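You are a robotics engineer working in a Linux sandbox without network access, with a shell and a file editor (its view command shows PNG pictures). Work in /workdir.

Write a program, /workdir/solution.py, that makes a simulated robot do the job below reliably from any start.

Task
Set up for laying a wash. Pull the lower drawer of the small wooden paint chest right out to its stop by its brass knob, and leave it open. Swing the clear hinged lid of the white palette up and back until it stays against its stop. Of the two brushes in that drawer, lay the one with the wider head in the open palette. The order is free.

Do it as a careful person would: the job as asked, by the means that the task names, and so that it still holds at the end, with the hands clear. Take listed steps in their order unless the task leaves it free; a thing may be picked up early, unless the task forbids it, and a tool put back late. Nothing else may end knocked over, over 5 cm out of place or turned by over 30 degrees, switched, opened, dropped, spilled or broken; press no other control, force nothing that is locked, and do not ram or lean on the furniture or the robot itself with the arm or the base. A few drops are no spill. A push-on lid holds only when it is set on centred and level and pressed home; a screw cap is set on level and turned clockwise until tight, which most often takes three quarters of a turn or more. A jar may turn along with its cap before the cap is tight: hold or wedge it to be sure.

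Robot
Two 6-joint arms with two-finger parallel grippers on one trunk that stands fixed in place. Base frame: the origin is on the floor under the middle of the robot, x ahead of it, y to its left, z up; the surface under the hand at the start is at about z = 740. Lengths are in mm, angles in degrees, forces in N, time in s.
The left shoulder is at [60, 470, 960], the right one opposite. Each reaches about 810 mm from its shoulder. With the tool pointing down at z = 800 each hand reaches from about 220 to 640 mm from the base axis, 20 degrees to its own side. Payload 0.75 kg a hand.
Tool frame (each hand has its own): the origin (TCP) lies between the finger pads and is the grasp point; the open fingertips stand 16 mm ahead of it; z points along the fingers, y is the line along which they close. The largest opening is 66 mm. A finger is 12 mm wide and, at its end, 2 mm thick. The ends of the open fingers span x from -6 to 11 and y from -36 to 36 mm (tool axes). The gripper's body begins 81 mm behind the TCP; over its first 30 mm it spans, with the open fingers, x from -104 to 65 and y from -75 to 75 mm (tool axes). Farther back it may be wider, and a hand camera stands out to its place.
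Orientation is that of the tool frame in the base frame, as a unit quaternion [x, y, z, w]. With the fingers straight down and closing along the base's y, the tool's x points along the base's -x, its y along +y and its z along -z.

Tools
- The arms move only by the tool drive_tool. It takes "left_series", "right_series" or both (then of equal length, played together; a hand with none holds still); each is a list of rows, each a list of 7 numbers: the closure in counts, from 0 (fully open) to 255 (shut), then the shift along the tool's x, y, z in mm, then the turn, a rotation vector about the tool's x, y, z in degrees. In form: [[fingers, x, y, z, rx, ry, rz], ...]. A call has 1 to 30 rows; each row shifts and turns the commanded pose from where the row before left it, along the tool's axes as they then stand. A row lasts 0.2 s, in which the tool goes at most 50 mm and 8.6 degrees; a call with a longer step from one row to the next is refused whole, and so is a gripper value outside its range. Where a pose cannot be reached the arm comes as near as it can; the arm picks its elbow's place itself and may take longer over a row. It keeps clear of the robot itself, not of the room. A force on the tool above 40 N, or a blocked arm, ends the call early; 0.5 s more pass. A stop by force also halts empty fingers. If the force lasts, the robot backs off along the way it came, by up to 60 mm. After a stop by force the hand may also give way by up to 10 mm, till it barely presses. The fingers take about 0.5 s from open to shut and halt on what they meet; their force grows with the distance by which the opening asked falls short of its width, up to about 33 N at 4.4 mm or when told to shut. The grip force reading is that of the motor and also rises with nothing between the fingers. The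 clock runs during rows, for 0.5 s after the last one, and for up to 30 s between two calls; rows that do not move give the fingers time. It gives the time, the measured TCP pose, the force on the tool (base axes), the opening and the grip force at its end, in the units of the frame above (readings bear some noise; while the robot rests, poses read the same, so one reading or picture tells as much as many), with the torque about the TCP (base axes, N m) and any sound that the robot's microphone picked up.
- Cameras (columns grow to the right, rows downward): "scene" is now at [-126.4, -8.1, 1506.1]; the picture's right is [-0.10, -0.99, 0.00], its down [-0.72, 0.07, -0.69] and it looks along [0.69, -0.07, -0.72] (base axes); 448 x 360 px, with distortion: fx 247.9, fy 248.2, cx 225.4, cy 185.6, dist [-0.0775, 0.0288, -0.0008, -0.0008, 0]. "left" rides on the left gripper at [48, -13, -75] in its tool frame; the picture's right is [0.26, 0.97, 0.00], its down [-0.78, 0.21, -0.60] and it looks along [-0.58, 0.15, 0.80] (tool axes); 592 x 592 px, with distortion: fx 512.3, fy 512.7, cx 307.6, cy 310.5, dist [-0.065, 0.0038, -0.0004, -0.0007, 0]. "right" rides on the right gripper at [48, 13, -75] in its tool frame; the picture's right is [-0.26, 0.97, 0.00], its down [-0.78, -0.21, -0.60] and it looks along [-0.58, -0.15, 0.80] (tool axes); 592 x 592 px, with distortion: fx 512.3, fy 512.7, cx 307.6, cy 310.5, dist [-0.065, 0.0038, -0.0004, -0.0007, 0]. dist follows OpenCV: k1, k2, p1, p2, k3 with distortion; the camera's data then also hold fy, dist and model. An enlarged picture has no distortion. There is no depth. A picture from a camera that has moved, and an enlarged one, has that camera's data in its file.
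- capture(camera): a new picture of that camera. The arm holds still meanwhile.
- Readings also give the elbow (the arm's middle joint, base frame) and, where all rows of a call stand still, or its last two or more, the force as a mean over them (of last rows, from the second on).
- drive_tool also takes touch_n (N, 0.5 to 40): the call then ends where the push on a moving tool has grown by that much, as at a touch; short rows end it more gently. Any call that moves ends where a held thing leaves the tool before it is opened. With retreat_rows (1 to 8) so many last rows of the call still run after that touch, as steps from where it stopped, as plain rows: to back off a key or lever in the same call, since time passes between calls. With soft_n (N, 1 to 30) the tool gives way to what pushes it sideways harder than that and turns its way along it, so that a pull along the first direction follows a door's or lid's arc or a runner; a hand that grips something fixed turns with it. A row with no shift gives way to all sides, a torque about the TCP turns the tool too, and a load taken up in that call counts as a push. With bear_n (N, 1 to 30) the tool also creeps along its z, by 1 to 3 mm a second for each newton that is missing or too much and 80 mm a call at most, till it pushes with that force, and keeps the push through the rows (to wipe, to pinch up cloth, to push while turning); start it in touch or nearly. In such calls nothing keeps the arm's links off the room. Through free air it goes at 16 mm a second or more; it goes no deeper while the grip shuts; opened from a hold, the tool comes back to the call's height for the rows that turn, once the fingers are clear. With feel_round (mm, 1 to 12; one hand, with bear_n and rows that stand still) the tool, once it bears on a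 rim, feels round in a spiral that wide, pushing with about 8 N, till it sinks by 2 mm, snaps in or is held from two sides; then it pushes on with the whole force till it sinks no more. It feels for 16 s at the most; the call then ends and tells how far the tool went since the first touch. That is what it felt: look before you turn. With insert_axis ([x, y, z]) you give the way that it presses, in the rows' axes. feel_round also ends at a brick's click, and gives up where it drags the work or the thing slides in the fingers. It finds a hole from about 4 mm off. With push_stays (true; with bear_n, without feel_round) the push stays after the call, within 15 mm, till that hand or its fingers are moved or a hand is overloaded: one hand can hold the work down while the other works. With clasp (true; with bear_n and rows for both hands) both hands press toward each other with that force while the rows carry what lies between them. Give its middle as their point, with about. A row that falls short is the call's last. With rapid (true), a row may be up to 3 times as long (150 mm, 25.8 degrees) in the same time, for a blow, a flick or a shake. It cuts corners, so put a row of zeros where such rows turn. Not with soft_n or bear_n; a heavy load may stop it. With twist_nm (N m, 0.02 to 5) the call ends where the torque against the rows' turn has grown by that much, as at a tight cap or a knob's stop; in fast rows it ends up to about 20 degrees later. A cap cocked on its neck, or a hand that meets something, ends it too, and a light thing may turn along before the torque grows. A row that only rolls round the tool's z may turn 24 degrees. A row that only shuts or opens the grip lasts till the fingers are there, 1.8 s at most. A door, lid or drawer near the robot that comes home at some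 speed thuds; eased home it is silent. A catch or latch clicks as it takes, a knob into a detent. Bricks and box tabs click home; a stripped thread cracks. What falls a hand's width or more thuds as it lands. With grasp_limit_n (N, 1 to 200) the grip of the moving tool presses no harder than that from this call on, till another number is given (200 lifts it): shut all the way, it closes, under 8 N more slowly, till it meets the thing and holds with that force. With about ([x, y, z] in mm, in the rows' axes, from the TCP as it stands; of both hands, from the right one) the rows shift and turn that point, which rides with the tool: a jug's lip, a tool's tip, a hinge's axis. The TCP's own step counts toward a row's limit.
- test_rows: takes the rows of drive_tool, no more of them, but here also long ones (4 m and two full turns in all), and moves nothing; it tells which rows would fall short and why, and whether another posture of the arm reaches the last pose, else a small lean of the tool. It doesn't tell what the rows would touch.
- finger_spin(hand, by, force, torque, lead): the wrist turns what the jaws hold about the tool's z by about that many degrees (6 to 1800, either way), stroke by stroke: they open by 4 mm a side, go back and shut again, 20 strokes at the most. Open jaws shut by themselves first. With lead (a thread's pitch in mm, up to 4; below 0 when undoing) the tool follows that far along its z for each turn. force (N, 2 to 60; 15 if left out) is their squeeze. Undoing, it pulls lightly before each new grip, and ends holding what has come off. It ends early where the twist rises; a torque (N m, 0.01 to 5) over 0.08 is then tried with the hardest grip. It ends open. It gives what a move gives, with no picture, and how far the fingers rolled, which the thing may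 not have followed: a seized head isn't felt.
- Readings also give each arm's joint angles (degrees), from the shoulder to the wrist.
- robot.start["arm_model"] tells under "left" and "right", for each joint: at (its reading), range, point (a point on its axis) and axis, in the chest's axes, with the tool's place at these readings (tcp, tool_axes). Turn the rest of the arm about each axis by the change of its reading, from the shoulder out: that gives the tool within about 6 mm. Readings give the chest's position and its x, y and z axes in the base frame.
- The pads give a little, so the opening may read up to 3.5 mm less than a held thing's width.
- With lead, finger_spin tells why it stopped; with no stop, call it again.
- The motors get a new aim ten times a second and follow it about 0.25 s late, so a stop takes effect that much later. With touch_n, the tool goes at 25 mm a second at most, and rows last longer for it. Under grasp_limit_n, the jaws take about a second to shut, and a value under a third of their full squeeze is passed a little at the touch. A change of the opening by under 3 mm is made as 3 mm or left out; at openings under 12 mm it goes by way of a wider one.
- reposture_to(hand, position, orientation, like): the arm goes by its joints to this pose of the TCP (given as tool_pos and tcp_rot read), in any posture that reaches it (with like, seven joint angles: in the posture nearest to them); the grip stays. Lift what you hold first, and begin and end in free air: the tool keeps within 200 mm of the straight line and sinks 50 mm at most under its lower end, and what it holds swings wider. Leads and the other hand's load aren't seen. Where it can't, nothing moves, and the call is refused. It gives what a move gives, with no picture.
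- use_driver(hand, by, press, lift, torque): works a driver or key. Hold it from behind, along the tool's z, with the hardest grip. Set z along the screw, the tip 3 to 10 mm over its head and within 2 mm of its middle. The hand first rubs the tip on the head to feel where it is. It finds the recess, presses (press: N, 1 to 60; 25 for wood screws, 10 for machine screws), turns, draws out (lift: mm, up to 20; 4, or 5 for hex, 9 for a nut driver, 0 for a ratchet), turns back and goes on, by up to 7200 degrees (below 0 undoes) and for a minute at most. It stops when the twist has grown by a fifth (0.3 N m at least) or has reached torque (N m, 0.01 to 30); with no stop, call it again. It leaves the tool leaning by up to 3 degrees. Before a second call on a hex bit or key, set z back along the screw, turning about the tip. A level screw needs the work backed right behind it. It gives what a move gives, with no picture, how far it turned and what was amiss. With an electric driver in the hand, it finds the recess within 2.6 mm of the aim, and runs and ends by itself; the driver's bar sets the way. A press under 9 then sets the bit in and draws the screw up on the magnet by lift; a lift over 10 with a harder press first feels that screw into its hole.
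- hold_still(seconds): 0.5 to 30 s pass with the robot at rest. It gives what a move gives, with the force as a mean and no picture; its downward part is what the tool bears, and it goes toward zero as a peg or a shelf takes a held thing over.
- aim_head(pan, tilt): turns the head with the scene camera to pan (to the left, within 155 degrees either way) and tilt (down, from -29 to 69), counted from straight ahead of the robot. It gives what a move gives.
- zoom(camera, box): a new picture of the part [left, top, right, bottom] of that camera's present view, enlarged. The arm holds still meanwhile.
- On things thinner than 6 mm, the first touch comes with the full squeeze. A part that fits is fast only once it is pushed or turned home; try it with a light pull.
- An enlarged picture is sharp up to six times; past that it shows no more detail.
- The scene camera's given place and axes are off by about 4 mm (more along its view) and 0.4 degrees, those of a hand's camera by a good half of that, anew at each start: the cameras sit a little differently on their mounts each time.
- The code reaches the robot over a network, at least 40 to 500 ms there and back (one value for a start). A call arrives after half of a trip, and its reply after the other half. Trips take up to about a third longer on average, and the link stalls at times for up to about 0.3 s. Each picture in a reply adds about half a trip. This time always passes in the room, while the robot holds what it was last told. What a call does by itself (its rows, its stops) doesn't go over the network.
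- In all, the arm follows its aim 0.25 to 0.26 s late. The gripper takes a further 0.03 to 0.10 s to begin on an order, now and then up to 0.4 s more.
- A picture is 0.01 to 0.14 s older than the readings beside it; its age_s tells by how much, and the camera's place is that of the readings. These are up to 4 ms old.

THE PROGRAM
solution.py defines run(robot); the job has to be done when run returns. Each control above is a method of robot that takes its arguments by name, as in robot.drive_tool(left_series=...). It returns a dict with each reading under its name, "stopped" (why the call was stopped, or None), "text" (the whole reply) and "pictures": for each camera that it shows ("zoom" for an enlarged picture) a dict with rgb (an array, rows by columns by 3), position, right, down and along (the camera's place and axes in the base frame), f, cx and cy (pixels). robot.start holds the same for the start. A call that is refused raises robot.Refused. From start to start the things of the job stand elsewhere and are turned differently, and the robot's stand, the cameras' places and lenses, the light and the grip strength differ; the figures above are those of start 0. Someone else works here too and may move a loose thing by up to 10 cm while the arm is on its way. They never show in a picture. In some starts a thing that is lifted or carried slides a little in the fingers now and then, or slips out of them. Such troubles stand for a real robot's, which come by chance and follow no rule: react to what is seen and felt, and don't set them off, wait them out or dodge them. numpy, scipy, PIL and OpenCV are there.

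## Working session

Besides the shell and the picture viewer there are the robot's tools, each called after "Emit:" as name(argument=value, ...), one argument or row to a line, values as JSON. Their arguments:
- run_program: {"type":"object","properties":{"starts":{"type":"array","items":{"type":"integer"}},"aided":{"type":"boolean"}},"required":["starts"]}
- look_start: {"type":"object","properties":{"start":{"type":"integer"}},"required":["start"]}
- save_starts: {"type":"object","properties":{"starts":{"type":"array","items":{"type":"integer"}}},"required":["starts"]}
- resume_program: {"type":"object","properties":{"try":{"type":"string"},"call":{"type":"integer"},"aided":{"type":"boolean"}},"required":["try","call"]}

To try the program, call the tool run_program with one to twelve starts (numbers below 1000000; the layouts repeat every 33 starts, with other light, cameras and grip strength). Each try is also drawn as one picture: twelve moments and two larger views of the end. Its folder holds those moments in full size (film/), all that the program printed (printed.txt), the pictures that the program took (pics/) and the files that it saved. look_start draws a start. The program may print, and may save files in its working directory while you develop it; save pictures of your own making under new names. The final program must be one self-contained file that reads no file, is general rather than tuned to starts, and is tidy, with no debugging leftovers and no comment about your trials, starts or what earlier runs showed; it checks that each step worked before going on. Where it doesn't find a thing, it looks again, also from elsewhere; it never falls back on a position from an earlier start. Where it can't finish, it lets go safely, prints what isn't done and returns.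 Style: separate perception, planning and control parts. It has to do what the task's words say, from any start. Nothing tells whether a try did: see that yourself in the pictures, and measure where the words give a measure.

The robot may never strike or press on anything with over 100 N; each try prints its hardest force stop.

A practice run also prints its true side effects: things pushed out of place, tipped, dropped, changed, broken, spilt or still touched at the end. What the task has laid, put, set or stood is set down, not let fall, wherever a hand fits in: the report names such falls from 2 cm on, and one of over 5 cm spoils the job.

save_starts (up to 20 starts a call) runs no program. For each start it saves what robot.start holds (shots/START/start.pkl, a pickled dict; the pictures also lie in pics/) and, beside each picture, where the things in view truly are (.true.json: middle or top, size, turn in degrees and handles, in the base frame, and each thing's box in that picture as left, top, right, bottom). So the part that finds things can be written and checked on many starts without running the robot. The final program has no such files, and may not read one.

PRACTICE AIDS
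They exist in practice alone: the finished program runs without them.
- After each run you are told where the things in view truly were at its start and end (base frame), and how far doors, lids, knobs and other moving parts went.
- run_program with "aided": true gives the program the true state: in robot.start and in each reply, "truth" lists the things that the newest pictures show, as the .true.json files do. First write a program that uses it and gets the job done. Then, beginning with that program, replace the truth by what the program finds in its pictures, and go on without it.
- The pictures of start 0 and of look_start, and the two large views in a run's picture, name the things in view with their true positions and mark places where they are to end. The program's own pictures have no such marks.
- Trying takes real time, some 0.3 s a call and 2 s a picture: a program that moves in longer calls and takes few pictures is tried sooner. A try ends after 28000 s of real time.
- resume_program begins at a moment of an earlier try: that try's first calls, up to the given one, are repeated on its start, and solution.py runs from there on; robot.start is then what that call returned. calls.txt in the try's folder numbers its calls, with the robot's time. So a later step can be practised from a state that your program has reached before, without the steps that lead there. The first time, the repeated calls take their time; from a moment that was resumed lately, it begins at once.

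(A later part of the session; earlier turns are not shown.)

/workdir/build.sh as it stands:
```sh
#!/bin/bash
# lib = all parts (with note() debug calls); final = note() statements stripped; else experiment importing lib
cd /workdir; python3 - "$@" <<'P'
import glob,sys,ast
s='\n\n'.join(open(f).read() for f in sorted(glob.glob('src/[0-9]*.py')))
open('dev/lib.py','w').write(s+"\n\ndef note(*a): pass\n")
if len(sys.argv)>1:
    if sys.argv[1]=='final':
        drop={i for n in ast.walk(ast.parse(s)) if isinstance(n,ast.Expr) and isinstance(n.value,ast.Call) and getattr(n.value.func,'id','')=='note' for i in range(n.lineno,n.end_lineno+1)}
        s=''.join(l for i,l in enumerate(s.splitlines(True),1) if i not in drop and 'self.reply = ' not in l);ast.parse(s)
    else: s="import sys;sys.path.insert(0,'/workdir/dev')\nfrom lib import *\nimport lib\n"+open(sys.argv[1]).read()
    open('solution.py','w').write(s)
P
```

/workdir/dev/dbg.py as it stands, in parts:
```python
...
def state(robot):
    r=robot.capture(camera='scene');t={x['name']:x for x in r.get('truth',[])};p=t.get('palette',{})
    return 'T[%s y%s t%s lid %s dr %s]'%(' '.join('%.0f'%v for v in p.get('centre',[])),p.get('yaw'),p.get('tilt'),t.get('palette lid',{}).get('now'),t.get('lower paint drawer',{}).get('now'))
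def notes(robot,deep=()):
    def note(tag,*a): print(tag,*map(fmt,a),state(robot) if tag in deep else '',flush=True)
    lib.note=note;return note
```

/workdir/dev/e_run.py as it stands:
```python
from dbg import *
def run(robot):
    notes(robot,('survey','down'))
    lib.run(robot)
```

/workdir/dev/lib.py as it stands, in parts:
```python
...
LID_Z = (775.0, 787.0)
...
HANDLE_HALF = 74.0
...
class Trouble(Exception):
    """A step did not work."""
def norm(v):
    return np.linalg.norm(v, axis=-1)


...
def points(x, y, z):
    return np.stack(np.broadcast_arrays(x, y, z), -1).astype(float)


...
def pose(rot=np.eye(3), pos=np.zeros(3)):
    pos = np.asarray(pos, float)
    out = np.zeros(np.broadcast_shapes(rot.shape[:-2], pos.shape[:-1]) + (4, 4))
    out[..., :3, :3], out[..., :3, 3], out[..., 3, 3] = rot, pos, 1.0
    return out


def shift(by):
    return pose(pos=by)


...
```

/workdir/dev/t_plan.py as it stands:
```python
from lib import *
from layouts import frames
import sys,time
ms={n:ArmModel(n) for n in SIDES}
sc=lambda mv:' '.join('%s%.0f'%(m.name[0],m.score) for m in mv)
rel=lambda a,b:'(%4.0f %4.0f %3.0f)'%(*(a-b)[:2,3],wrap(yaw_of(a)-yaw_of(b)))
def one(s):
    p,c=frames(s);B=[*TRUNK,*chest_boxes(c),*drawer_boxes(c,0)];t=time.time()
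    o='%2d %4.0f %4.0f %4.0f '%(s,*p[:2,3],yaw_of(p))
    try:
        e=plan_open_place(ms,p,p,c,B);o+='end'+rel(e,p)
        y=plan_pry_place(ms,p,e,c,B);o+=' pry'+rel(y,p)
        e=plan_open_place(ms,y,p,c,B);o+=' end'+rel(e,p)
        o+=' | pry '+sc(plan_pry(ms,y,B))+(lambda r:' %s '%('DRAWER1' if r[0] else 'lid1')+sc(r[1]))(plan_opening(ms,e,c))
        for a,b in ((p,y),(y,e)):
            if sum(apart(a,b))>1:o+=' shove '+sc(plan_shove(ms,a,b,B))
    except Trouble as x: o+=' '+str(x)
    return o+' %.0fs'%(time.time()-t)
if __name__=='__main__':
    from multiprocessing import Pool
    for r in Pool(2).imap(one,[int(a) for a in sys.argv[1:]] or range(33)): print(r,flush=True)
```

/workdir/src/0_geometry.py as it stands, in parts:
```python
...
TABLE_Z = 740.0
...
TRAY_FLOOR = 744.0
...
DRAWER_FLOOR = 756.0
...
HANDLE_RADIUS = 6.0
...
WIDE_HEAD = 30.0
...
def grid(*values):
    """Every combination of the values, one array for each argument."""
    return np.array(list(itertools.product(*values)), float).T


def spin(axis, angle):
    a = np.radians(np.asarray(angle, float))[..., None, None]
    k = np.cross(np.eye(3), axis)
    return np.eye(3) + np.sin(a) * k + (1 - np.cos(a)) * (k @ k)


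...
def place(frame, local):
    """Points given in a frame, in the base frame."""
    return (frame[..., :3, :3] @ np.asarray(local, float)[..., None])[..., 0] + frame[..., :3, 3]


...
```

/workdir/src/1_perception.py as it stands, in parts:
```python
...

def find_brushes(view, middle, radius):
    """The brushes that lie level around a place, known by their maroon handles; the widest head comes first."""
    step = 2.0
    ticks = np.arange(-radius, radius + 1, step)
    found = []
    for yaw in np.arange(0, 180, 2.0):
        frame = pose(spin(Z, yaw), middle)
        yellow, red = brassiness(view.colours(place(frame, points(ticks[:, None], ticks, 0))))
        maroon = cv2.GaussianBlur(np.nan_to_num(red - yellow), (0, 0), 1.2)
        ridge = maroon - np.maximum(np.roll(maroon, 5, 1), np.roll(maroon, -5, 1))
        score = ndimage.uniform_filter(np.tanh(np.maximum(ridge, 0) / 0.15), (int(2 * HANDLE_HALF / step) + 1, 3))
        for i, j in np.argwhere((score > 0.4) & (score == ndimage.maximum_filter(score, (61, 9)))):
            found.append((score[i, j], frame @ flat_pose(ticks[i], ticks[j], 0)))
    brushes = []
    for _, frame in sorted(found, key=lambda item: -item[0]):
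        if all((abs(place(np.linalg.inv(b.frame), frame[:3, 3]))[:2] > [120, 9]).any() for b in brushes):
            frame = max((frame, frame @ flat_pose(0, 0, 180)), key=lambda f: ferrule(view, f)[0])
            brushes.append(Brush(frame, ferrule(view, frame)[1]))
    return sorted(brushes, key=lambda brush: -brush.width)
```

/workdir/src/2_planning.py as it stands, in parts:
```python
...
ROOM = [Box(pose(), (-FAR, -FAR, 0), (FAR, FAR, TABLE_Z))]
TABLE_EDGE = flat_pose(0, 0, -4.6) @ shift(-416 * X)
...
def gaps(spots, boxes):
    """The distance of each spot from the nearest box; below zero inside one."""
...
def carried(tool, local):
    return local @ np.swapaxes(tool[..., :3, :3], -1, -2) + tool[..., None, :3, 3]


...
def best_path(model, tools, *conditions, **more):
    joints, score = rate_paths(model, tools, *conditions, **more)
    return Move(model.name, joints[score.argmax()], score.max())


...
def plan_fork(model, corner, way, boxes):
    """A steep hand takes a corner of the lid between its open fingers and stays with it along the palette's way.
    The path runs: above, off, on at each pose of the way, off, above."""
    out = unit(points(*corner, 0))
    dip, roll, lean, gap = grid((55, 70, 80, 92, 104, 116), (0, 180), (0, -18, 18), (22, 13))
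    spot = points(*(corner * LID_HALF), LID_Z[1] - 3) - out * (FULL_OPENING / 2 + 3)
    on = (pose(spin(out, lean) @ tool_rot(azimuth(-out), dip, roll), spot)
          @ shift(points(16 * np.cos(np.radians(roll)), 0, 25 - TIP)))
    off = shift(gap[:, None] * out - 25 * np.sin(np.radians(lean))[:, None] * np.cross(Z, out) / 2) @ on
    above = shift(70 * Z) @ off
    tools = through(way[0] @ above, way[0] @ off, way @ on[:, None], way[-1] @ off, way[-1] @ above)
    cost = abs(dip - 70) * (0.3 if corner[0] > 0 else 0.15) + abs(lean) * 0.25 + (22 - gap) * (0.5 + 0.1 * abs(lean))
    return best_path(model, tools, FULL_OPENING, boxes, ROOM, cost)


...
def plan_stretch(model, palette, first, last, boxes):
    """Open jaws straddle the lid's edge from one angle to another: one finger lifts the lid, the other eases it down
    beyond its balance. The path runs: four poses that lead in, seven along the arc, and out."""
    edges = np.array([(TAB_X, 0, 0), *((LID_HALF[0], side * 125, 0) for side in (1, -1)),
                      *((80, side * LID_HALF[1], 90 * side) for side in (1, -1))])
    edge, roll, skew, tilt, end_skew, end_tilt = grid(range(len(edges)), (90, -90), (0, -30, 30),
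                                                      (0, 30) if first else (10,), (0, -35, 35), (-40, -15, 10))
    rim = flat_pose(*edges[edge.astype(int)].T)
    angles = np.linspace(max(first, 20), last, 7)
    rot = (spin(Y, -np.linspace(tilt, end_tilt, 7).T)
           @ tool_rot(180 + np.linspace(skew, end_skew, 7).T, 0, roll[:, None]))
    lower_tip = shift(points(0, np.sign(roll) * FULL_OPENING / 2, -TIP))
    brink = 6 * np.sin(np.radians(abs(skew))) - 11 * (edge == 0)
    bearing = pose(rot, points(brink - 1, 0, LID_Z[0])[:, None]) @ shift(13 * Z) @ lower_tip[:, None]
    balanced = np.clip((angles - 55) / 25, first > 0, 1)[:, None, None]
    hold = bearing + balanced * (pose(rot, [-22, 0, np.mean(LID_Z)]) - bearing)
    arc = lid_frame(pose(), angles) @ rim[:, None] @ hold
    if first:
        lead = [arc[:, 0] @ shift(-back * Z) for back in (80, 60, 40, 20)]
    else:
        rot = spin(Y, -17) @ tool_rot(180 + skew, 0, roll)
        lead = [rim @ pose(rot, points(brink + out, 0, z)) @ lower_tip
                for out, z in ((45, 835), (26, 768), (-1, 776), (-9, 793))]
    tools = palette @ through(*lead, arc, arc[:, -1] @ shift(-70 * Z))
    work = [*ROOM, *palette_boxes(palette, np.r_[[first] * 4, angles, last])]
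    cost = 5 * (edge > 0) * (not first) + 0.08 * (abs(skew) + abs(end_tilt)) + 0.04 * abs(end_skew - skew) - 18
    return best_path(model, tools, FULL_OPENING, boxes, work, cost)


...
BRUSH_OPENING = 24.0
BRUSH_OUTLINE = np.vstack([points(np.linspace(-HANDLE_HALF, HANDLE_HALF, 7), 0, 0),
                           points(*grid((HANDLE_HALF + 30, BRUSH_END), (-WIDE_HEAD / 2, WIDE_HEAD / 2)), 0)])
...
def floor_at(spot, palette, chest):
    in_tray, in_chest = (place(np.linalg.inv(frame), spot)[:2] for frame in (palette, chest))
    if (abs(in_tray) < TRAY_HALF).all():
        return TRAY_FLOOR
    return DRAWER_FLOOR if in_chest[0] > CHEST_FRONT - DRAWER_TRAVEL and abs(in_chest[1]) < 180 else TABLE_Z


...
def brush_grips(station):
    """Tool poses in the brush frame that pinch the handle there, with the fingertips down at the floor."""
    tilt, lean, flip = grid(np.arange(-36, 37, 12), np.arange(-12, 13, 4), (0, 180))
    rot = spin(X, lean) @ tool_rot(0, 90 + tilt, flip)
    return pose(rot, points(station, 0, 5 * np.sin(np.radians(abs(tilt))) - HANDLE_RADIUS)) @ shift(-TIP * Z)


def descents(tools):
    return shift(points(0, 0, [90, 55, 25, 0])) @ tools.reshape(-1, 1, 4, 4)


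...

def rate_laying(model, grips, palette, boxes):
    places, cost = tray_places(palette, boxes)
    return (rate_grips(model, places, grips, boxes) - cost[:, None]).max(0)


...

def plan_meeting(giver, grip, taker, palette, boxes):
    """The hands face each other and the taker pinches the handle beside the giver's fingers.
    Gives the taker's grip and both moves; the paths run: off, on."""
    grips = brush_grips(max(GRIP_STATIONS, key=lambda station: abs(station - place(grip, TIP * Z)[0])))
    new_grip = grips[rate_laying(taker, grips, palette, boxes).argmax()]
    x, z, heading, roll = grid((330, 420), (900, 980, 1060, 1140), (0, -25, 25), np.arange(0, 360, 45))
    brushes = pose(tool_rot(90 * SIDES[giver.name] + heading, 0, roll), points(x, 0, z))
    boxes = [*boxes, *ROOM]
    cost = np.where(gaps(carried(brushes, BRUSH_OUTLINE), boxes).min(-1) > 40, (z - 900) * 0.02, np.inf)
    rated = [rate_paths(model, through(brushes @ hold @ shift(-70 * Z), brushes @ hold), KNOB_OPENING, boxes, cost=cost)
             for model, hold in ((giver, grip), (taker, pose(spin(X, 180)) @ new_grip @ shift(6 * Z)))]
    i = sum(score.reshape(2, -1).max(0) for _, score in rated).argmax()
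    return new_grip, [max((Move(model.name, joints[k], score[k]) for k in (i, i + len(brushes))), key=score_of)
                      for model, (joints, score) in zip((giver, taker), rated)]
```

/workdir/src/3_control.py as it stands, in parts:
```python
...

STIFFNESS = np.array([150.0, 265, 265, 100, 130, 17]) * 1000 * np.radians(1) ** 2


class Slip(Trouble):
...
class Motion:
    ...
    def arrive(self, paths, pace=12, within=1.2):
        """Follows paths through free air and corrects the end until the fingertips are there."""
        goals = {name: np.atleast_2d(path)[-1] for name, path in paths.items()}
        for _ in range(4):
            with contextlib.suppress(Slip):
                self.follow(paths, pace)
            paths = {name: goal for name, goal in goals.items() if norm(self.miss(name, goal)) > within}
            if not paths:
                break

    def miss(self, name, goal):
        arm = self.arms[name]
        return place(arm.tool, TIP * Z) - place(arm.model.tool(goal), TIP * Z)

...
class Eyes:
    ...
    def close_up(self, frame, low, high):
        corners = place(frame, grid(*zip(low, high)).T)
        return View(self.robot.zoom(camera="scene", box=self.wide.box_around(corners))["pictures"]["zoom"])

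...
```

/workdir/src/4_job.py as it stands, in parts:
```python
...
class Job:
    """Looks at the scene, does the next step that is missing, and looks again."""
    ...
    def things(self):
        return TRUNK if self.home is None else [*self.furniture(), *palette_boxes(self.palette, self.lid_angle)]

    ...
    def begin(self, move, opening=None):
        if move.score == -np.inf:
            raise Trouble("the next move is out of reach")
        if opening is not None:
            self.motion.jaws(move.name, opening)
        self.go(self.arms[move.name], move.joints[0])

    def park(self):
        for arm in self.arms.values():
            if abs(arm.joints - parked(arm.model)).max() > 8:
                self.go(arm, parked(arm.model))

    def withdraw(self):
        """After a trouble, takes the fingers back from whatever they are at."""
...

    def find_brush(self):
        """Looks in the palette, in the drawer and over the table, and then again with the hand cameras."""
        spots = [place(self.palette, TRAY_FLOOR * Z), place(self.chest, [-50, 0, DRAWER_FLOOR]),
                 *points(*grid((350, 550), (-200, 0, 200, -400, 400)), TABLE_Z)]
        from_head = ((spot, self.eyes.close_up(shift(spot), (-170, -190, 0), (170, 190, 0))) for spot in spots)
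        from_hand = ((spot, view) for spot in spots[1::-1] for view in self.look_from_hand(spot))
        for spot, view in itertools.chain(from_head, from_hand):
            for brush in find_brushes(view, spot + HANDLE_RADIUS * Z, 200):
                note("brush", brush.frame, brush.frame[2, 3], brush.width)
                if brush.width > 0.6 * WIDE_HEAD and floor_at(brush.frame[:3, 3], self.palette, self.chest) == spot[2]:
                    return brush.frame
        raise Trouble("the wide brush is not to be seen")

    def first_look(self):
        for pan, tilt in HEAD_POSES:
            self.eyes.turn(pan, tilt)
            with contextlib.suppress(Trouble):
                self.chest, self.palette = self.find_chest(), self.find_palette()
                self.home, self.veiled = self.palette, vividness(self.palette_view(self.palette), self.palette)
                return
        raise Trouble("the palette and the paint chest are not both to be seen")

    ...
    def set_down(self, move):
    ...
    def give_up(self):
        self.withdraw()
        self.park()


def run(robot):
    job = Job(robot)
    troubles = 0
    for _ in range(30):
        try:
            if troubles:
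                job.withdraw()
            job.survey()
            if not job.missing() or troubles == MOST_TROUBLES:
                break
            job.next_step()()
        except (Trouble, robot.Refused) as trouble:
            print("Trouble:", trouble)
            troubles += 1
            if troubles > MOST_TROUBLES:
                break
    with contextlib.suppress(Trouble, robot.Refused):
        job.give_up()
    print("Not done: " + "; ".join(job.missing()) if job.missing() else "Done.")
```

```bash
cd /workdir; mkdir -p bak; cp -r src bak/ctx4; python3 - <<'E'
def sub(p,a,b,n=1):
    s=open(p).read();assert s.count(a)>=1,(p,a);open(p,'w').write(s.replace(a,b) if n==0 else s.replace(a,b,n))
P='src/2_planning.py'
sub(P,"(0, -18, 18), (22, 13))","(0, -18, 18), (26, 18))")
sub(P,"off = shift(gap[:, None] * out - 25 * np.sin(np.radians(lean))[:, None] * np.cross(Z, out) / 2) @ on","off = shift(gap[:, None] * out - lean[:, None] / 3 * np.cross(Z, out)) @ on")
sub(P,"abs(lean) * 0.25 + (22 - gap) * (0.5 + 0.1 * abs(lean))","abs(lean) * 0.2 + (26 - gap) * 0.6")
sub(P,"""    hold = bearing + balanced * (pose(rot, [-22, 0, np.mean(LID_Z)]) - bearing)
""","""    shallow = (edges[edge.astype(int), 2] != 0) & (not first)
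    hold = bearing + balanced * (pose(rot, points(np.where(shallow, -4, -22), 0, np.mean(LID_Z))[:, None]) - bearing)
""")
sub(P,"""    cost = 5 * (edge > 0) * (not first) + 0.08 * (abs(skew) + abs(end_tilt)) + 0.04 * abs(end_skew - skew) - 18
""","""    cost = (5 * (edge > 0) * (not first) + 0.08 * (abs(skew) + abs(end_tilt)) + 0.04 * abs(end_skew - skew)
            + shallow * ((10 - end_tilt) / 10) ** 2 - 18)
""")
C='src/3_control.py'
sub(C,"""            paths = {name: goal for name, goal in goals.items() if norm(self.miss(name, goal)) > within}
            if not paths:
""","""            misses = {name: norm(self.miss(name, goal)) for name, goal in goals.items()}
            note("miss", *misses.values(), within)
            if max(misses.values()) > within + BLOCKED:
                raise Trouble("a hand is held up on its way")
            paths = {name: goals[name] for name in goals if misses[name] > within}
            if not paths:
""")
sub(C,"""* 1000 * np.radians(1) ** 2
""","""* 1000 * np.radians(1) ** 2
BLOCKED = 18.0
""")
sub('src/1_perception.py',"""        score = ndimage.uniform_filter(np.tanh(np.maximum(ridge, 0) / 0.15), (int(2 * HANDLE_HALF / step) + 1, 3))
""","""        evidence = np.where(np.isnan(red), 0.25, np.tanh(np.maximum(ridge, 0) / 0.15))
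        score = ndimage.uniform_filter(evidence, (int(2 * HANDLE_HALF / step) + 1, 3))
""")
sub(P,"np.arange(-12, 13, 4), (0, 180))","(0, -4, 4, -8, 8, -12, 12, -20, 20, -28, 28), (0, 180))")
sub('dev/dbg.py',"""    def note(tag,*a): print(""","""    def note(tag,*a):
        if tag=='miss' and max(a[:-1])<a[-1]+8: return
        print(""")
E
./build.sh; ls runs | tail -8; cat dev/t_br.py; cat dev/t_carry.py; grep -n . runs/040_start23/printed.txt | tail -40; ls runs/040_start23/pics | tail -30 | tr '\n' ' '
```

```text
038_start30
039_start16
040_start10
040_start15
040_start23
041_start10
042_start23
043_start10
from dbg import *
from cam import load
import pickle,glob,time,json
for r,s in [(38,0),(38,1),(38,2),(38,16),(38,22),(38,30)]:
    d='/workdir/runs/%03d_start%d/'%(r,s)
    ms,p,c,*_=pickle.load(open(d+'open.pkl','rb'));_,p0,c0,*_=pickle.load(open(d+'state.pkl','rb'))
    zs=sorted(glob.glob(d+'pics/*zoom.png'));v=View(load(zs[-1]));t=time.time()
    print(s,[(fmt(np.linalg.inv(c)@b.frame),b.width) for b in find_brushes(v,place(c,[-50,0,762]),190)],'%.1fs'%(time.time()-t),measure_travel(v,c),measure_travel(View(load(zs[1])),c0),len(find_brushes(View(load(zs[-2])),place(p,[0,0,752]),190)))
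    for f,P in ((zs[2],p0),(zs[-2],p)):
        rgb=View(load(f)).colours(place(P,points(np.arange(-70,70.)[:,None],np.arange(-120,90.),746)))
        print('   ',fmt([np.percentile(rgb.min(-1),5),np.percentile(rgb.mean(-1),95),np.ptp(rgb,axis=-1).mean(),rgb.std((0,1)).mean(),lightness(rgb).std()]))
    f=sorted(glob.glob(d+'pics/*right.png'))[-1];v=View(load(f));k=find_knob.__globals__
    from knob import knob_pos
    old=knob_pos(load(f));print('   knob',fmt(old[0]),fmt(find_knob(v,old[0])))
from dbg import *
from layouts import frames
import sys,time
ms={n:ArmModel(n) for n in SIDES}
def one(s):
    p,c=frames(s);o='%2d '%s
    try:
        p=plan_open_place(ms,p,p,c,furniture(c,0))
        t=time.time();B=[*furniture(c,155),*palette_boxes(p,109)];b=c@pose(spin(Z,-90),[-64,28,762])
        g,m=plan_pick(ms,b,p,B);l=plan_lay(ms['right'],g,p,B)
        o+=fmt([p,m,'room',clearance(ms['right'],m.joints,24,B,ROOM).min(),'elb',m.joints[:,2].min(),g[:3,2],l])
        if l.score<8:
            g2,mv=plan_meeting(ms['right'],g,ms['left'],p,B);o+=fmt([mv,ms['right'].tool(mv[0].joints[1])[:3,3],plan_lay(ms['left'],g2,p,B)])
    except Trouble as x: return o+str(x)
    return o+' %.0fs'%(time.time()-t)
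if __name__=='__main__':
    from multiprocessing import Pool
    for r in Pool(2).imap(one,[int(a) for a in sys.argv[1:]] or range(33)): print(r,flush=True)
105:pick r1 [<50 0 y-180.0>] 
106:Trouble: the brush is not where it was
107:survey <384 17 y-14.7> <621 -236 y4.2> 1.3 155.0 T[383 3 756 y-15.0 t0 lid 108.0 dr 154.7]
108:brush <602 -216 y-84.0> 762.0 12.0 
109:brush <465 48 y-30.0> 746.0 0.00 
110:brush <619 -223 y-84.0> 746.0 12.0 
111:brush <331 29 y56.0> 746.0 13.6 
112:brush <614 -200 y-90.0> 746.0 0.00 
113:brush <342 32 y-94.0> 746.0 0.00 
114:brush <619 -197 y92.0> 746.0 0.00 
115:brush <608 -179 y104.0> 746.0 0.00 
116:brush <629 -209 y82.0> 746.0 0.00 
117:brush <539 -284 y-82.0> 762.0 25.0 
118:pick r1 [<50 0 y-180.0>] 
119:Trouble: the brush is not where it was
120:survey <384 17 y-14.7> <621 -236 y4.2> 1.3 155.0 T[383 3 756 y-15.0 t0 lid 108.0 dr 154.7]
121:brush <602 -216 y-84.0> 762.0 12.4 
122:brush <478 41 y-30.0> 746.0 0.00 
123:brush <619 -223 y-84.0> 746.0 12.0 
124:brush <331 29 y56.0> 746.0 13.0 
125:brush <615 -198 y-88.0> 746.0 0.00 
126:brush <342 30 y-94.0> 746.0 0.00 
127:brush <619 -197 y92.0> 746.0 0.00 
128:brush <608 -179 y104.0> 746.0 0.00 
129:brush <629 -209 y82.0> 746.0 0.00 
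130:brush <539 -285 y-84.0> 762.0 30.0 
131:pick r1 [<48 0 y-180.0>] 
132:Trouble: the brush is not where it was
133:survey <384 17 y-14.7> <621 -236 y4.2> 1.3 155.0 T[384 3 756 y-15.0 t0 lid 108.1 dr 154.6]
134:brush <602 -216 y-84.0> 762.0 12.4 
135:brush <475 42 y-32.0> 746.0 0.00 
136:brush <619 -223 y-84.0> 746.0 12.0 
137:brush <615 -198 y92.0> 746.0 45.2 
138:brush <332 28 y58.0> 746.0 13.0 
139:brush <342 30 y-94.0> 746.0 0.00 
140:brush <619 -197 y92.0> 746.0 0.00 
141:brush <608 -179 y104.0> 746.0 0.00 
142:brush <629 -209 y82.0> 746.0 0.00 
143:brush <539 -285 y-84.0> 762.0 27.4 
144:Not done: the wide brush is not in the palette
596_zoom.json 596_zoom.png 597_scene.json 597_scene.png 598_zoom.json 598_zoom.png 599_zoom.json 599_zoom.png 600_zoom.json 600_zoom.png 601_zoom.json 601_zoom.png 602_zoom.json 602_zoom.png 603_zoom.json 603_zoom.png 604_zoom.json 604_zoom.png 605_zoom.json 605_zoom.png 606_zoom.json 606_zoom.png 607_zoom.json 607_zoom.png 608_zoom.json 608_zoom.png 609_zoom.json 609_zoom.png 612_right.json 612_right.png 
```

```bash
cd /workdir/dev; OMP_NUM_THREADS=1 python3 t_plan.py
```

```text
 0  447  -77  175 end( -36   21 -16) pry( -36   21 -16) end( -36   21 -16) | pry l23 r23 DRAWER1 r19 r17 shove l22 r23 1s
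 1  419  103  -55 end(   0    0  -8) pry(   0    0   0) end(   0    0  -8) | pry r22 l23 DRAWER1 r27 r17 l33 shove r23 l23 5s
 2  389  111 -172 end(   0    0   0) pry(   0    0  12) end(   0    0  12) | pry r23 l23 lid1 r26 l17 shove r22 l23 2s
 3  392  180 -113 end(   0    0   0) pry(   0    0 -12) end(   0    0 -12) | pry r21 l22 lid1 r27 r18 l37 shove r14 l21 40s
 4  339   19 -178 end(   0    0   0) pry(   0    0  36) end(  13   -8  16) | pry r22 l22 lid1 r27 r27 l40 shove r-0 l22 shove r21 l22 95s
 5  396  215  -65 end(  13   -8  -8) pry(   0    0   0) end(  13   -8  -8) | pry r22 l23 lid1 r26 r24 l36 shove r22 l18 4s
 6  291  366  107  there is no place where the palette can stand open 0s
 7  405  181   90 end(   0    0   0) pry( -18  -30  12) end( -18  -30  12) | pry l21 r18 lid1 r26 l24 shove l21 r7 43s
 8  465  -11 -174 end(   0  170   8) pry(   0    0   0) end(   0  170   8) | pry r23 l20 lid1 r27 l25 shove r22 l19 2s
 9  405   29  107 end(   0   85   0) pry(   0    0   0) end(   0   85   0) | pry l21 r23 lid1 r27 l31 r39 shove l23 r23 3s
10  450   -7  -70 end(   0    0  16) pry(   0    0   0) end(   0    0  16) | pry r22 l19 lid1 r22 r26 shove r21 l19 1s
11  508  201  -87 end(   0    0   0) pry(   0    0   0) end(   0    0   0) | pry r16 l15 lid1 r22 r18 l22 2s
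12  397  143 -161 end(   0    0   0) pry(   0    0   0) end(   0    0   0) | pry r23 l23 lid1 r27 l18 1s
13  387  103   32 end(  21   36 -16) pry(   0    0   0) end(  21   36 -16) | pry l21 r24 lid1 r27 r16 shove l23 r24 2s
14  414   99   28 end(  13   -8   0) pry(   0    0   0) end(  13   -8   0) | pry l21 r24 lid1 r27 l17 shove l23 r24 2s
15  416  220 -128 end(   0    0   0) pry(   0    0   0) end(   0    0   0) | pry r21 l23 lid1 r26 r17 l41 2s
16  404   32 -110 end( -15   26  -8) pry(   0    0   0) end( -15   26  -8) | pry r21 l22 lid1 r26 r27 l37 shove r22 l21 3s
17  380   44  -93 end(   0    0   0) pry(   0    0 -24) end(  15    0 -24) | pry r21 l21 lid1 r28 r28 l37 shove r18 l-1 shove r23 l21 61s
18  471   76 -173 end(   0    0   0) pry(   0    0   0) end(   0    0   0) | pry r23 l21 lid1 r27 l20 1s
19  458   18   28 end(   0   30   0) pry(   0    0   0) end(   0   30   0) | pry l21 r23 lid1 r27 l24 shove l23 r23 2s
20  448  180   -2 end(   0    0   0) pry(   0    0  36) end(   0    0  24) | pry l21 r24 lid1 r22 l26 r39 shove l22 r24 shove l23 r24 7s
21  371  -26   12 end(  15  -26   0) pry(   0    0  12) end(  15  -26   0) | pry l21 r22 lid1 r21 l24 shove l23 r21 shove l23 r21 3s
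22  396   18 -141 end( -21   36  24) pry(   0    0   0) end( -21   36  24) | pry r22 l22 lid1 r26 r25 l41 shove r23 l21 3s
23  414   -7  -11 end(   8   13   0) pry(   0    0 -12) end(   8   13   0) | pry r21 l23 lid1 r27 l25 shove r23 l23 shove r22 l23 2s
24  407  151 -106 end(   0    0   0) pry(   0    0  36) end(   0    0  24) | pry r23 l23 lid1 r26 r26 l37 shove r-12 l16 shove r20 l23 54s
25  429   17   27 end( -42    0 -24) pry(   0    0   0) end( -42    0 -24) | pry l21 r23 lid1 r26 l19 shove l23 r22 2s
26  391  -35  -90 end( -21   36 -16) pry( -21   36 -16) end( -21   36 -16) | pry r21 l14 lid1 r26 r29 l39 shove r18 l5 70s
27  403  207 -142 end(   0    0   0) pry(   0    0   0) end(   0    0   0) | pry r18 l23 lid1 r27 r14 l41 6s
28  410  170  174 end(   0    0   0) pry(   0    0  24) end(   0    0  24) | pry r23 l23 lid1 r26 l18 shove r21 l23 3s
29  475  156  -65 end(   0    0   0) pry(   0    0   0) end(   0    0   0) | pry r22 l23 lid1 r26 r26 l23 2s
30  408   72    3 end(   0    0  -8) pry(   0    0  12) end(   0    0  12) | pry l19 r23 lid1 r26 r16 shove l23 r23 2s
31  555  159  -62 end(   0    0   0) pry(   0    0   0) end(   0    0   0) | pry r21 l20 lid1 r22 l13 1s
32  444  138   83 end(   0   30   8) pry(   0    0  36) end( -13    8  24) | pry l21 r24 lid1 r26 l31 r39 shove l13 r19 shove l23 r24 12s
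```

```bash
cd /workdir; cat > sub.py <<'E'
def sub(p,a,b,n=1):
    p={'G':'src/0_geometry.py','V':'src/1_perception.py','P':'src/2_planning.py','C':'src/3_control.py','J':'src/4_job.py'}.get(p,p)
    s=open(p).read();assert s.count(a)>=1,(p,a);open(p,'w').write(s.replace(a,b) if n==0 else s.replace(a,b,n))
def cut(p,a,z,b):
    p={'G':'src/0_geometry.py','V':'src/1_perception.py','P':'src/2_planning.py','C':'src/3_control.py','J':'src/4_job.py'}.get(p,p)
    s=open(p).read();i=s.index(a);j=s.index(z,i) if z else len(s);open(p,'w').write(s[:i]+b+s[j:])
E
python3 - <<'E'
from sub import *
cut('J','    def find_brush(self):','    def first_look','''    def find_brush(self):
        """Looks in the palette and in the drawer, from the head and then from a hand, and last over the table."""
        def from_head(spot):
            return [self.eyes.close_up(shift(spot), (-170, -190, 0), (170, 190, 0))]

        likely = [place(self.palette, TRAY_FLOOR * Z), place(self.chest, [-50, 0, DRAWER_FLOOR])]
        table = place(self.chest @ TABLE_EDGE, points(*grid((120, 320), (200, 0, 400, -200, 600)), TABLE_Z))
        for spots, look in ((likely, from_head), (likely[::-1], self.look_from_hand), (table, from_head)):
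            for spot in spots:
                for brush in (b for view in look(spot) for b in find_brushes(view, spot + HANDLE_RADIUS * Z, 200)):
                    note("brush", brush.frame, brush.frame[2, 3], brush.width)
                    if is_wide(brush) and floor_at(brush.frame[:3, 3], self.palette, self.chest) == spot[2]:
                        return brush.frame
        raise Trouble("the wide brush is not to be seen")

''')
sub('V','''def find_brushes(''','''def is_wide(brush):
    return 0.6 < brush.width / WIDE_HEAD < 1.35


def find_brushes(''')
sub('P','''def rate_laying(''','''def table_places(chest, boxes):
    x, y, turn = grid((150, 250), np.arange(-200, 701, 100), np.arange(0, 360, 45))
    places = chest @ TABLE_EDGE @ pose(spin(Z, turn), points(x, y, TABLE_Z + HANDLE_RADIUS))
    return places, np.where(gaps(carried(places, BRUSH_OUTLINE), boxes).min(-1) > 30, 0, np.inf)


def rate_laying(''')
sub('P','''def plan_meeting(''','''def plan_put_aside(model, grip, chest, boxes):
    places, cost = table_places(chest, boxes)
    return best_path(model, descents(places @ grip), BRUSH_OPENING, boxes, ROOM, cost)


def plan_meeting(''')
sub('J','''        self.withdraw()
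        self.park()
''','''        self.withdraw()
        if self.holder:
            move = plan_put_aside(self.holder.model, self.grip, self.chest, self.things())
            self.begin(move)
            self.set_down(move)
        self.park()
''')
sub('J','give_up','leave',0)
cut('dev/dbg.py','def notes(',None,'''def notes(robot,deep=(),out=None):
    def note(tag,*a):
        if tag=='miss' and max(a[:-1])<a[-1]+8: return
        print(tag,*map(fmt,a),state(robot) if tag in deep else '',flush=True,file=out)
    lib.note=note;return note
''')
sub('J','''            print("Trouble:", trouble)
''','''            print("Trouble:", trouble)
            note("TROUBLE", trouble)
''')
open('dev/e_run.py','w').write('''from dbg import *
import traceback
def run(robot):
    out=open('notes.txt','w');n0=notes(robot,('survey','down') if 'truth' in robot.start else (),out);jobs=[];cnt=[0]
    init=Job.__init__
    def i2(self,r): init(self,r);jobs.append(self)
    Job.__init__=i2
    class R:
        def __getattr__(s,k):
            v=getattr(robot,k)
            if k in('start','Refused'): return v
            cnt[0]+=1;return v
    n0=notes(R(),('survey','down') if 'truth' in robot.start else (),out)
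    def note(tag,*a):
        if tag=='TROUBLE': a=(str(a[0])[:70],'<'+' '.join(f.name for f in traceback.extract_tb(a[0].__traceback__)[1:])+'>')
        n0(tag,*a,*(['#%d'%cnt[0]] if tag in('survey','TROUBLE') else []))
        if tag=='survey':
            j=jobs[0];pickle.dump(({k:v for k,v in vars(j).items() if k not in('motion','arms','eyes','pry_forces','holder')},j.models),open('job%d.pkl'%cnt[0],'wb'))
    lib.note=note
    lib.run(R())
''')
E
./build.sh final; python3 -c "import solution"; wc solution.py; ./build.sh dev/e_run.py
```

```text
 1585  8599 71888 solution.py
```

Emit:
run_program(
  starts=[3,4,5,7,11,12],
  aided=true,
)

```text
start 3: the program ran to its end; ended at 1104 s after 456 calls; force stops 0; side effects: none; picture: runs/044_start3/film.png
truly, at the start (base frame, mm): lower paint drawer middle [734.0, -241.0, 769.0], slid to 0.0 (shut 0.0, open 155.0); palette lid middle [391.0, 177.0, 784.0], turned to -0.0 degrees (shut 0.0, open 109.0); palette middle [392.0, 180.0, 756.0], turned -113.0 degrees
truly, at the end (base frame, mm): lower paint drawer middle [575.0, -257.0, 769.0], slid to 155.0 (shut 0.0, open 155.0); palette lid middle [500.0, 331.0, 853.0], turned to 109.0 degrees (shut 0.0, open 109.0); wide wash brush middle [551.0, -256.0, 762.0], turned -79.0 degrees; palette middle [395.0, 184.0, 756.0], turned -126.0 degrees
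truly, parts that move: lower paint drawer slides from 0 (shut) to 155 (open) mm: 0 at the start, 0 to 155 on the way, 155 at the end; palette lid turns from 0 (shut) to 109 (open) degrees: -0 at the start, -0 to 109 on the way, 109 at the end; upper paint drawer slides from 0 (shut) to 155 (open) mm: 0 at the start, 0 to 0 on the way, 0 at the end; easel frame turns from 0 (shut) to 7 (open) degrees: 0 at the start, 0 to 0 on the way, 0 at the end
Trouble: stopped in row 18 (right hand): the held thing left the tool; the commanded pose is now the measured one
Trouble: stopped in row 8 (right hand): the held thing left the tool; the commanded pose is now the measured one
Trouble: stopped in row 8 (right hand): the held thing left the tool; the commanded pose is now the measured one
Trouble: the brush is not between the fingers
Trouble: the knob is not where it was
Trouble: the knob is not where it was
Trouble: the knob is not where it was
Trouble: the knob is not where it was
Trouble: the knob is not where it was
Not done: the drawer is not pulled out; the wide brush is not in the palette

start 4: the program ran to its end; ended at 1627 s after 668 calls; force stops 1, the hardest at 40 N; side effects: none; picture: runs/044_start4/film.png
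truly, at the start (base frame, mm): lower paint drawer middle [784.0, -291.0, 769.0], slid to 0.0 (shut 0.0, open 155.0); palette lid middle [336.0, 19.0, 784.0], turned to -0.0 degrees (shut 0.0, open 109.0); palette middle [339.0, 19.0, 756.0], turned -178.0 degrees
truly, at the end (base frame, mm): lower paint drawer middle [606.0, -315.0, 769.0], slid to 155.0 (shut 0.0, open 155.0); palette lid middle [529.0, 100.0, 853.0], turned to 109.0 degrees (shut 0.0, open 109.0); wide wash brush middle [588.0, -316.0, 762.0], turned -84.0 degrees; palette middle [368.0, 19.0, 756.0], turned -153.0 degrees
truly, parts that move: lower paint drawer slides from 0 (shut) to 155 (open) mm: 0 at the start, 0 to 155 on the way, 155 at the end; palette lid turns from 0 (shut) to 109 (open) degrees: -0 at the start, -0 to 109 on the way, 109 at the end; upper paint drawer slides from 0 (shut) to 155 (open) mm: 0 at the start, 0 to 0 on the way, 0 at the end
Trouble: stopped in row 12 (left hand): the force on the tool passed its limit at 40 N (the readings are from after the stop); the commanded pose is now the measured one
Trouble: the knob is not where it was
Trouble: the knob is not where it was
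Trouble: the knob is not where it was
Trouble: the knob is not where it was
Trouble: the knob is not where it was
Trouble: the knob is not where it was
Trouble: the knob is not where it was
Trouble: the knob is not where it was
Not done: the drawer is not pulled out; the wide brush is not in the palette

start 5: the program ran to its end; ended at 822 s after 297 calls; force stops 0; side effects: none; picture: runs/044_start5/film.png
truly, at the start (base frame, mm): lower paint drawer middle [684.0, -241.0, 769.0], slid to 0.0 (shut 0.0, open 155.0); palette lid middle [397.0, 212.0, 784.0], turned to -0.0 degrees (shut 0.0, open 109.0); palette middle [396.0, 215.0, 756.0], turned -65.0 degrees
truly, at the end (base frame, mm): lower paint drawer middle [528.0, -254.0, 769.0], slid to 154.7 (shut 0.0, open 155.0); palette lid middle [358.0, 394.0, 853.0], turned to 109.0 degrees (shut 0.0, open 109.0); wide wash brush middle [393.0, 211.0, 751.0], turned 169.0 degrees; palette middle [411.0, 222.0, 756.0], turned -73.0 degrees; pencil middle [590.0, 640.0, 744.0], turned -172.0 degrees
truly, parts that move: lower paint drawer slides from 0 (shut) to 155 (open) mm: 0 at the start, 0 to 155 on the way, 154.7 at the end; palette lid turns from 0 (shut) to 109 (open) degrees: -0 at the start, -0 to 109 on the way, 109 at the end; upper paint drawer slides from 0 (shut) to 155 (open) mm: 0 at the start, 0 to 0 on the way, 0 at the end
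Done.

start 7: the program ran to its end; ended at 1247 s after 406 calls; force stops 2, the hardest at 40 N; side effects: lower drawer was not taken as far as it goes; picture: runs/044_start7/film.png
truly, at the start (base frame, mm): lower paint drawer middle [784.0, -191.0, 769.0], slid to 0.0 (shut 0.0, open 155.0); palette lid middle [405.0, 184.0, 784.0], turned to -0.0 degrees (shut 0.0, open 109.0); palette middle [405.0, 181.0, 756.0], turned 90.0 degrees
truly, at the end (base frame, mm): lower paint drawer middle [784.0, -191.0, 769.0], slid to 0.0 (shut 0.0, open 155.0); palette lid middle [427.0, 188.0, 784.0], turned to -0.0 degrees (shut 0.0, open 109.0); palette middle [428.0, 185.0, 756.0], turned 108.0 degrees
truly, parts that move: lower paint drawer slides from 0 (shut) to 155 (open) mm: 0 at the start, 0 to 0 on the way, 0 at the end; palette lid turns from 0 (shut) to 109 (open) degrees: -0 at the start, -0 to 4.7 on the way, -0 at the end; upper paint drawer slides from 0 (shut) to 155 (open) mm: 0 at the start, 0 to 0 on the way, 0 at the end
Trouble: stopped in row 7 (right hand): the force on the tool passed its limit at 40 N (the readings are from after the stop); the commanded pose is now the measured one
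Trouble: stopped in row 8 (right hand): the force on the tool passed its limit at 40 N (the readings are from after the stop); the commanded pose is now the measured one
Trouble: a hand is held up on its way
Trouble: a hand is held up on its way
Trouble: a hand is held up on its way
Trouble: a hand is held up on its way
Trouble: a hand is held up on its way
Trouble: a hand is held up on its way
Trouble: a hand is held up on its way
Not done: the lid is not open; the drawer is not pulled out; the wide brush is not in the palette

start 11: the program ran to its end; ended at 1044 s after 383 calls; force stops 1, the hardest at 40 N; side effects: none; picture: runs/044_start11/film.png
truly, at the start (base frame, mm): lower paint drawer middle [834.0, -241.0, 769.0], slid to 0.0 (shut 0.0, open 155.0); palette lid middle [508.0, 198.0, 784.0], turned to -0.0 degrees (shut 0.0, open 109.0); palette middle [508.0, 201.0, 756.0], turned -87.0 degrees
truly, at the end (base frame, mm): lower paint drawer middle [687.0, -284.0, 769.0], slid to 129.2 (shut 0.0, open 155.0); palette lid middle [479.0, 376.0, 853.0], turned to 109.0 degrees (shut 0.0, open 109.0); wide wash brush middle [672.0, -287.0, 762.0], turned -79.0 degrees; palette middle [504.0, 198.0, 756.0], turned -82.0 degrees
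truly, parts that move: lower paint drawer slides from 0 (shut) to 155 (open) mm: 0 at the start, 0 to 155 on the way, 129.2 at the end; palette lid turns from 0 (shut) to 109 (open) degrees: -0 at the start, -0 to 109 on the way, 109 at the end; upper paint drawer slides from 0 (shut) to 155 (open) mm: 0 at the start, 0 to 0 on the way, 0 at the end
Trouble: the knob is not where it was
Trouble: the knob is not where it was
Trouble: a hand is held up on its way
Trouble: a hand is held up on its way
Trouble: stopped in row 6 (right hand): the force on the tool passed its limit at 40 N (the readings are from after the stop); the commanded pose is now the measured one
Trouble: a hand is held up on its way
Trouble: a hand is held up on its way
Trouble: the knob is not where it was
Trouble: the knob is not where it was
Not done: the drawer is not pulled out; the wide brush is not in the palette

start 12: the program ran to its end; ended at 657 s after 253 calls; force stops 0; side effects: none; picture: runs/044_start12/film.png
truly, at the start (base frame, mm): lower paint drawer middle [735.0, -290.0, 769.0], slid to 0.0 (shut 0.0, open 155.0); palette lid middle [394.0, 142.0, 784.0], turned to -0.0 degrees (shut 0.0, open 109.0); palette middle [397.0, 143.0, 756.0], turned -161.0 degrees
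truly, at the end (base frame, mm): lower paint drawer middle [579.0, -304.0, 769.0], slid to 155.0 (shut 0.0, open 155.0); palette lid middle [567.0, 202.0, 853.0], turned to 109.0 degrees (shut 0.0, open 109.0); wide wash brush middle [397.0, 154.0, 752.0], turned 139.0 degrees; palette middle [397.0, 140.0, 756.0], turned -160.0 degrees
truly, parts that move: lower paint drawer slides from 0 (shut) to 155 (open) mm: 0 at the start, 0 to 155 on the way, 155 at the end; palette lid turns from 0 (shut) to 109 (open) degrees: -0 at the start, -0 to 109 on the way, 109 at the end; upper paint drawer slides from 0 (shut) to 155 (open) mm: 0 at the start, 0 to 0 on the way, 0 at the end
Done.
```

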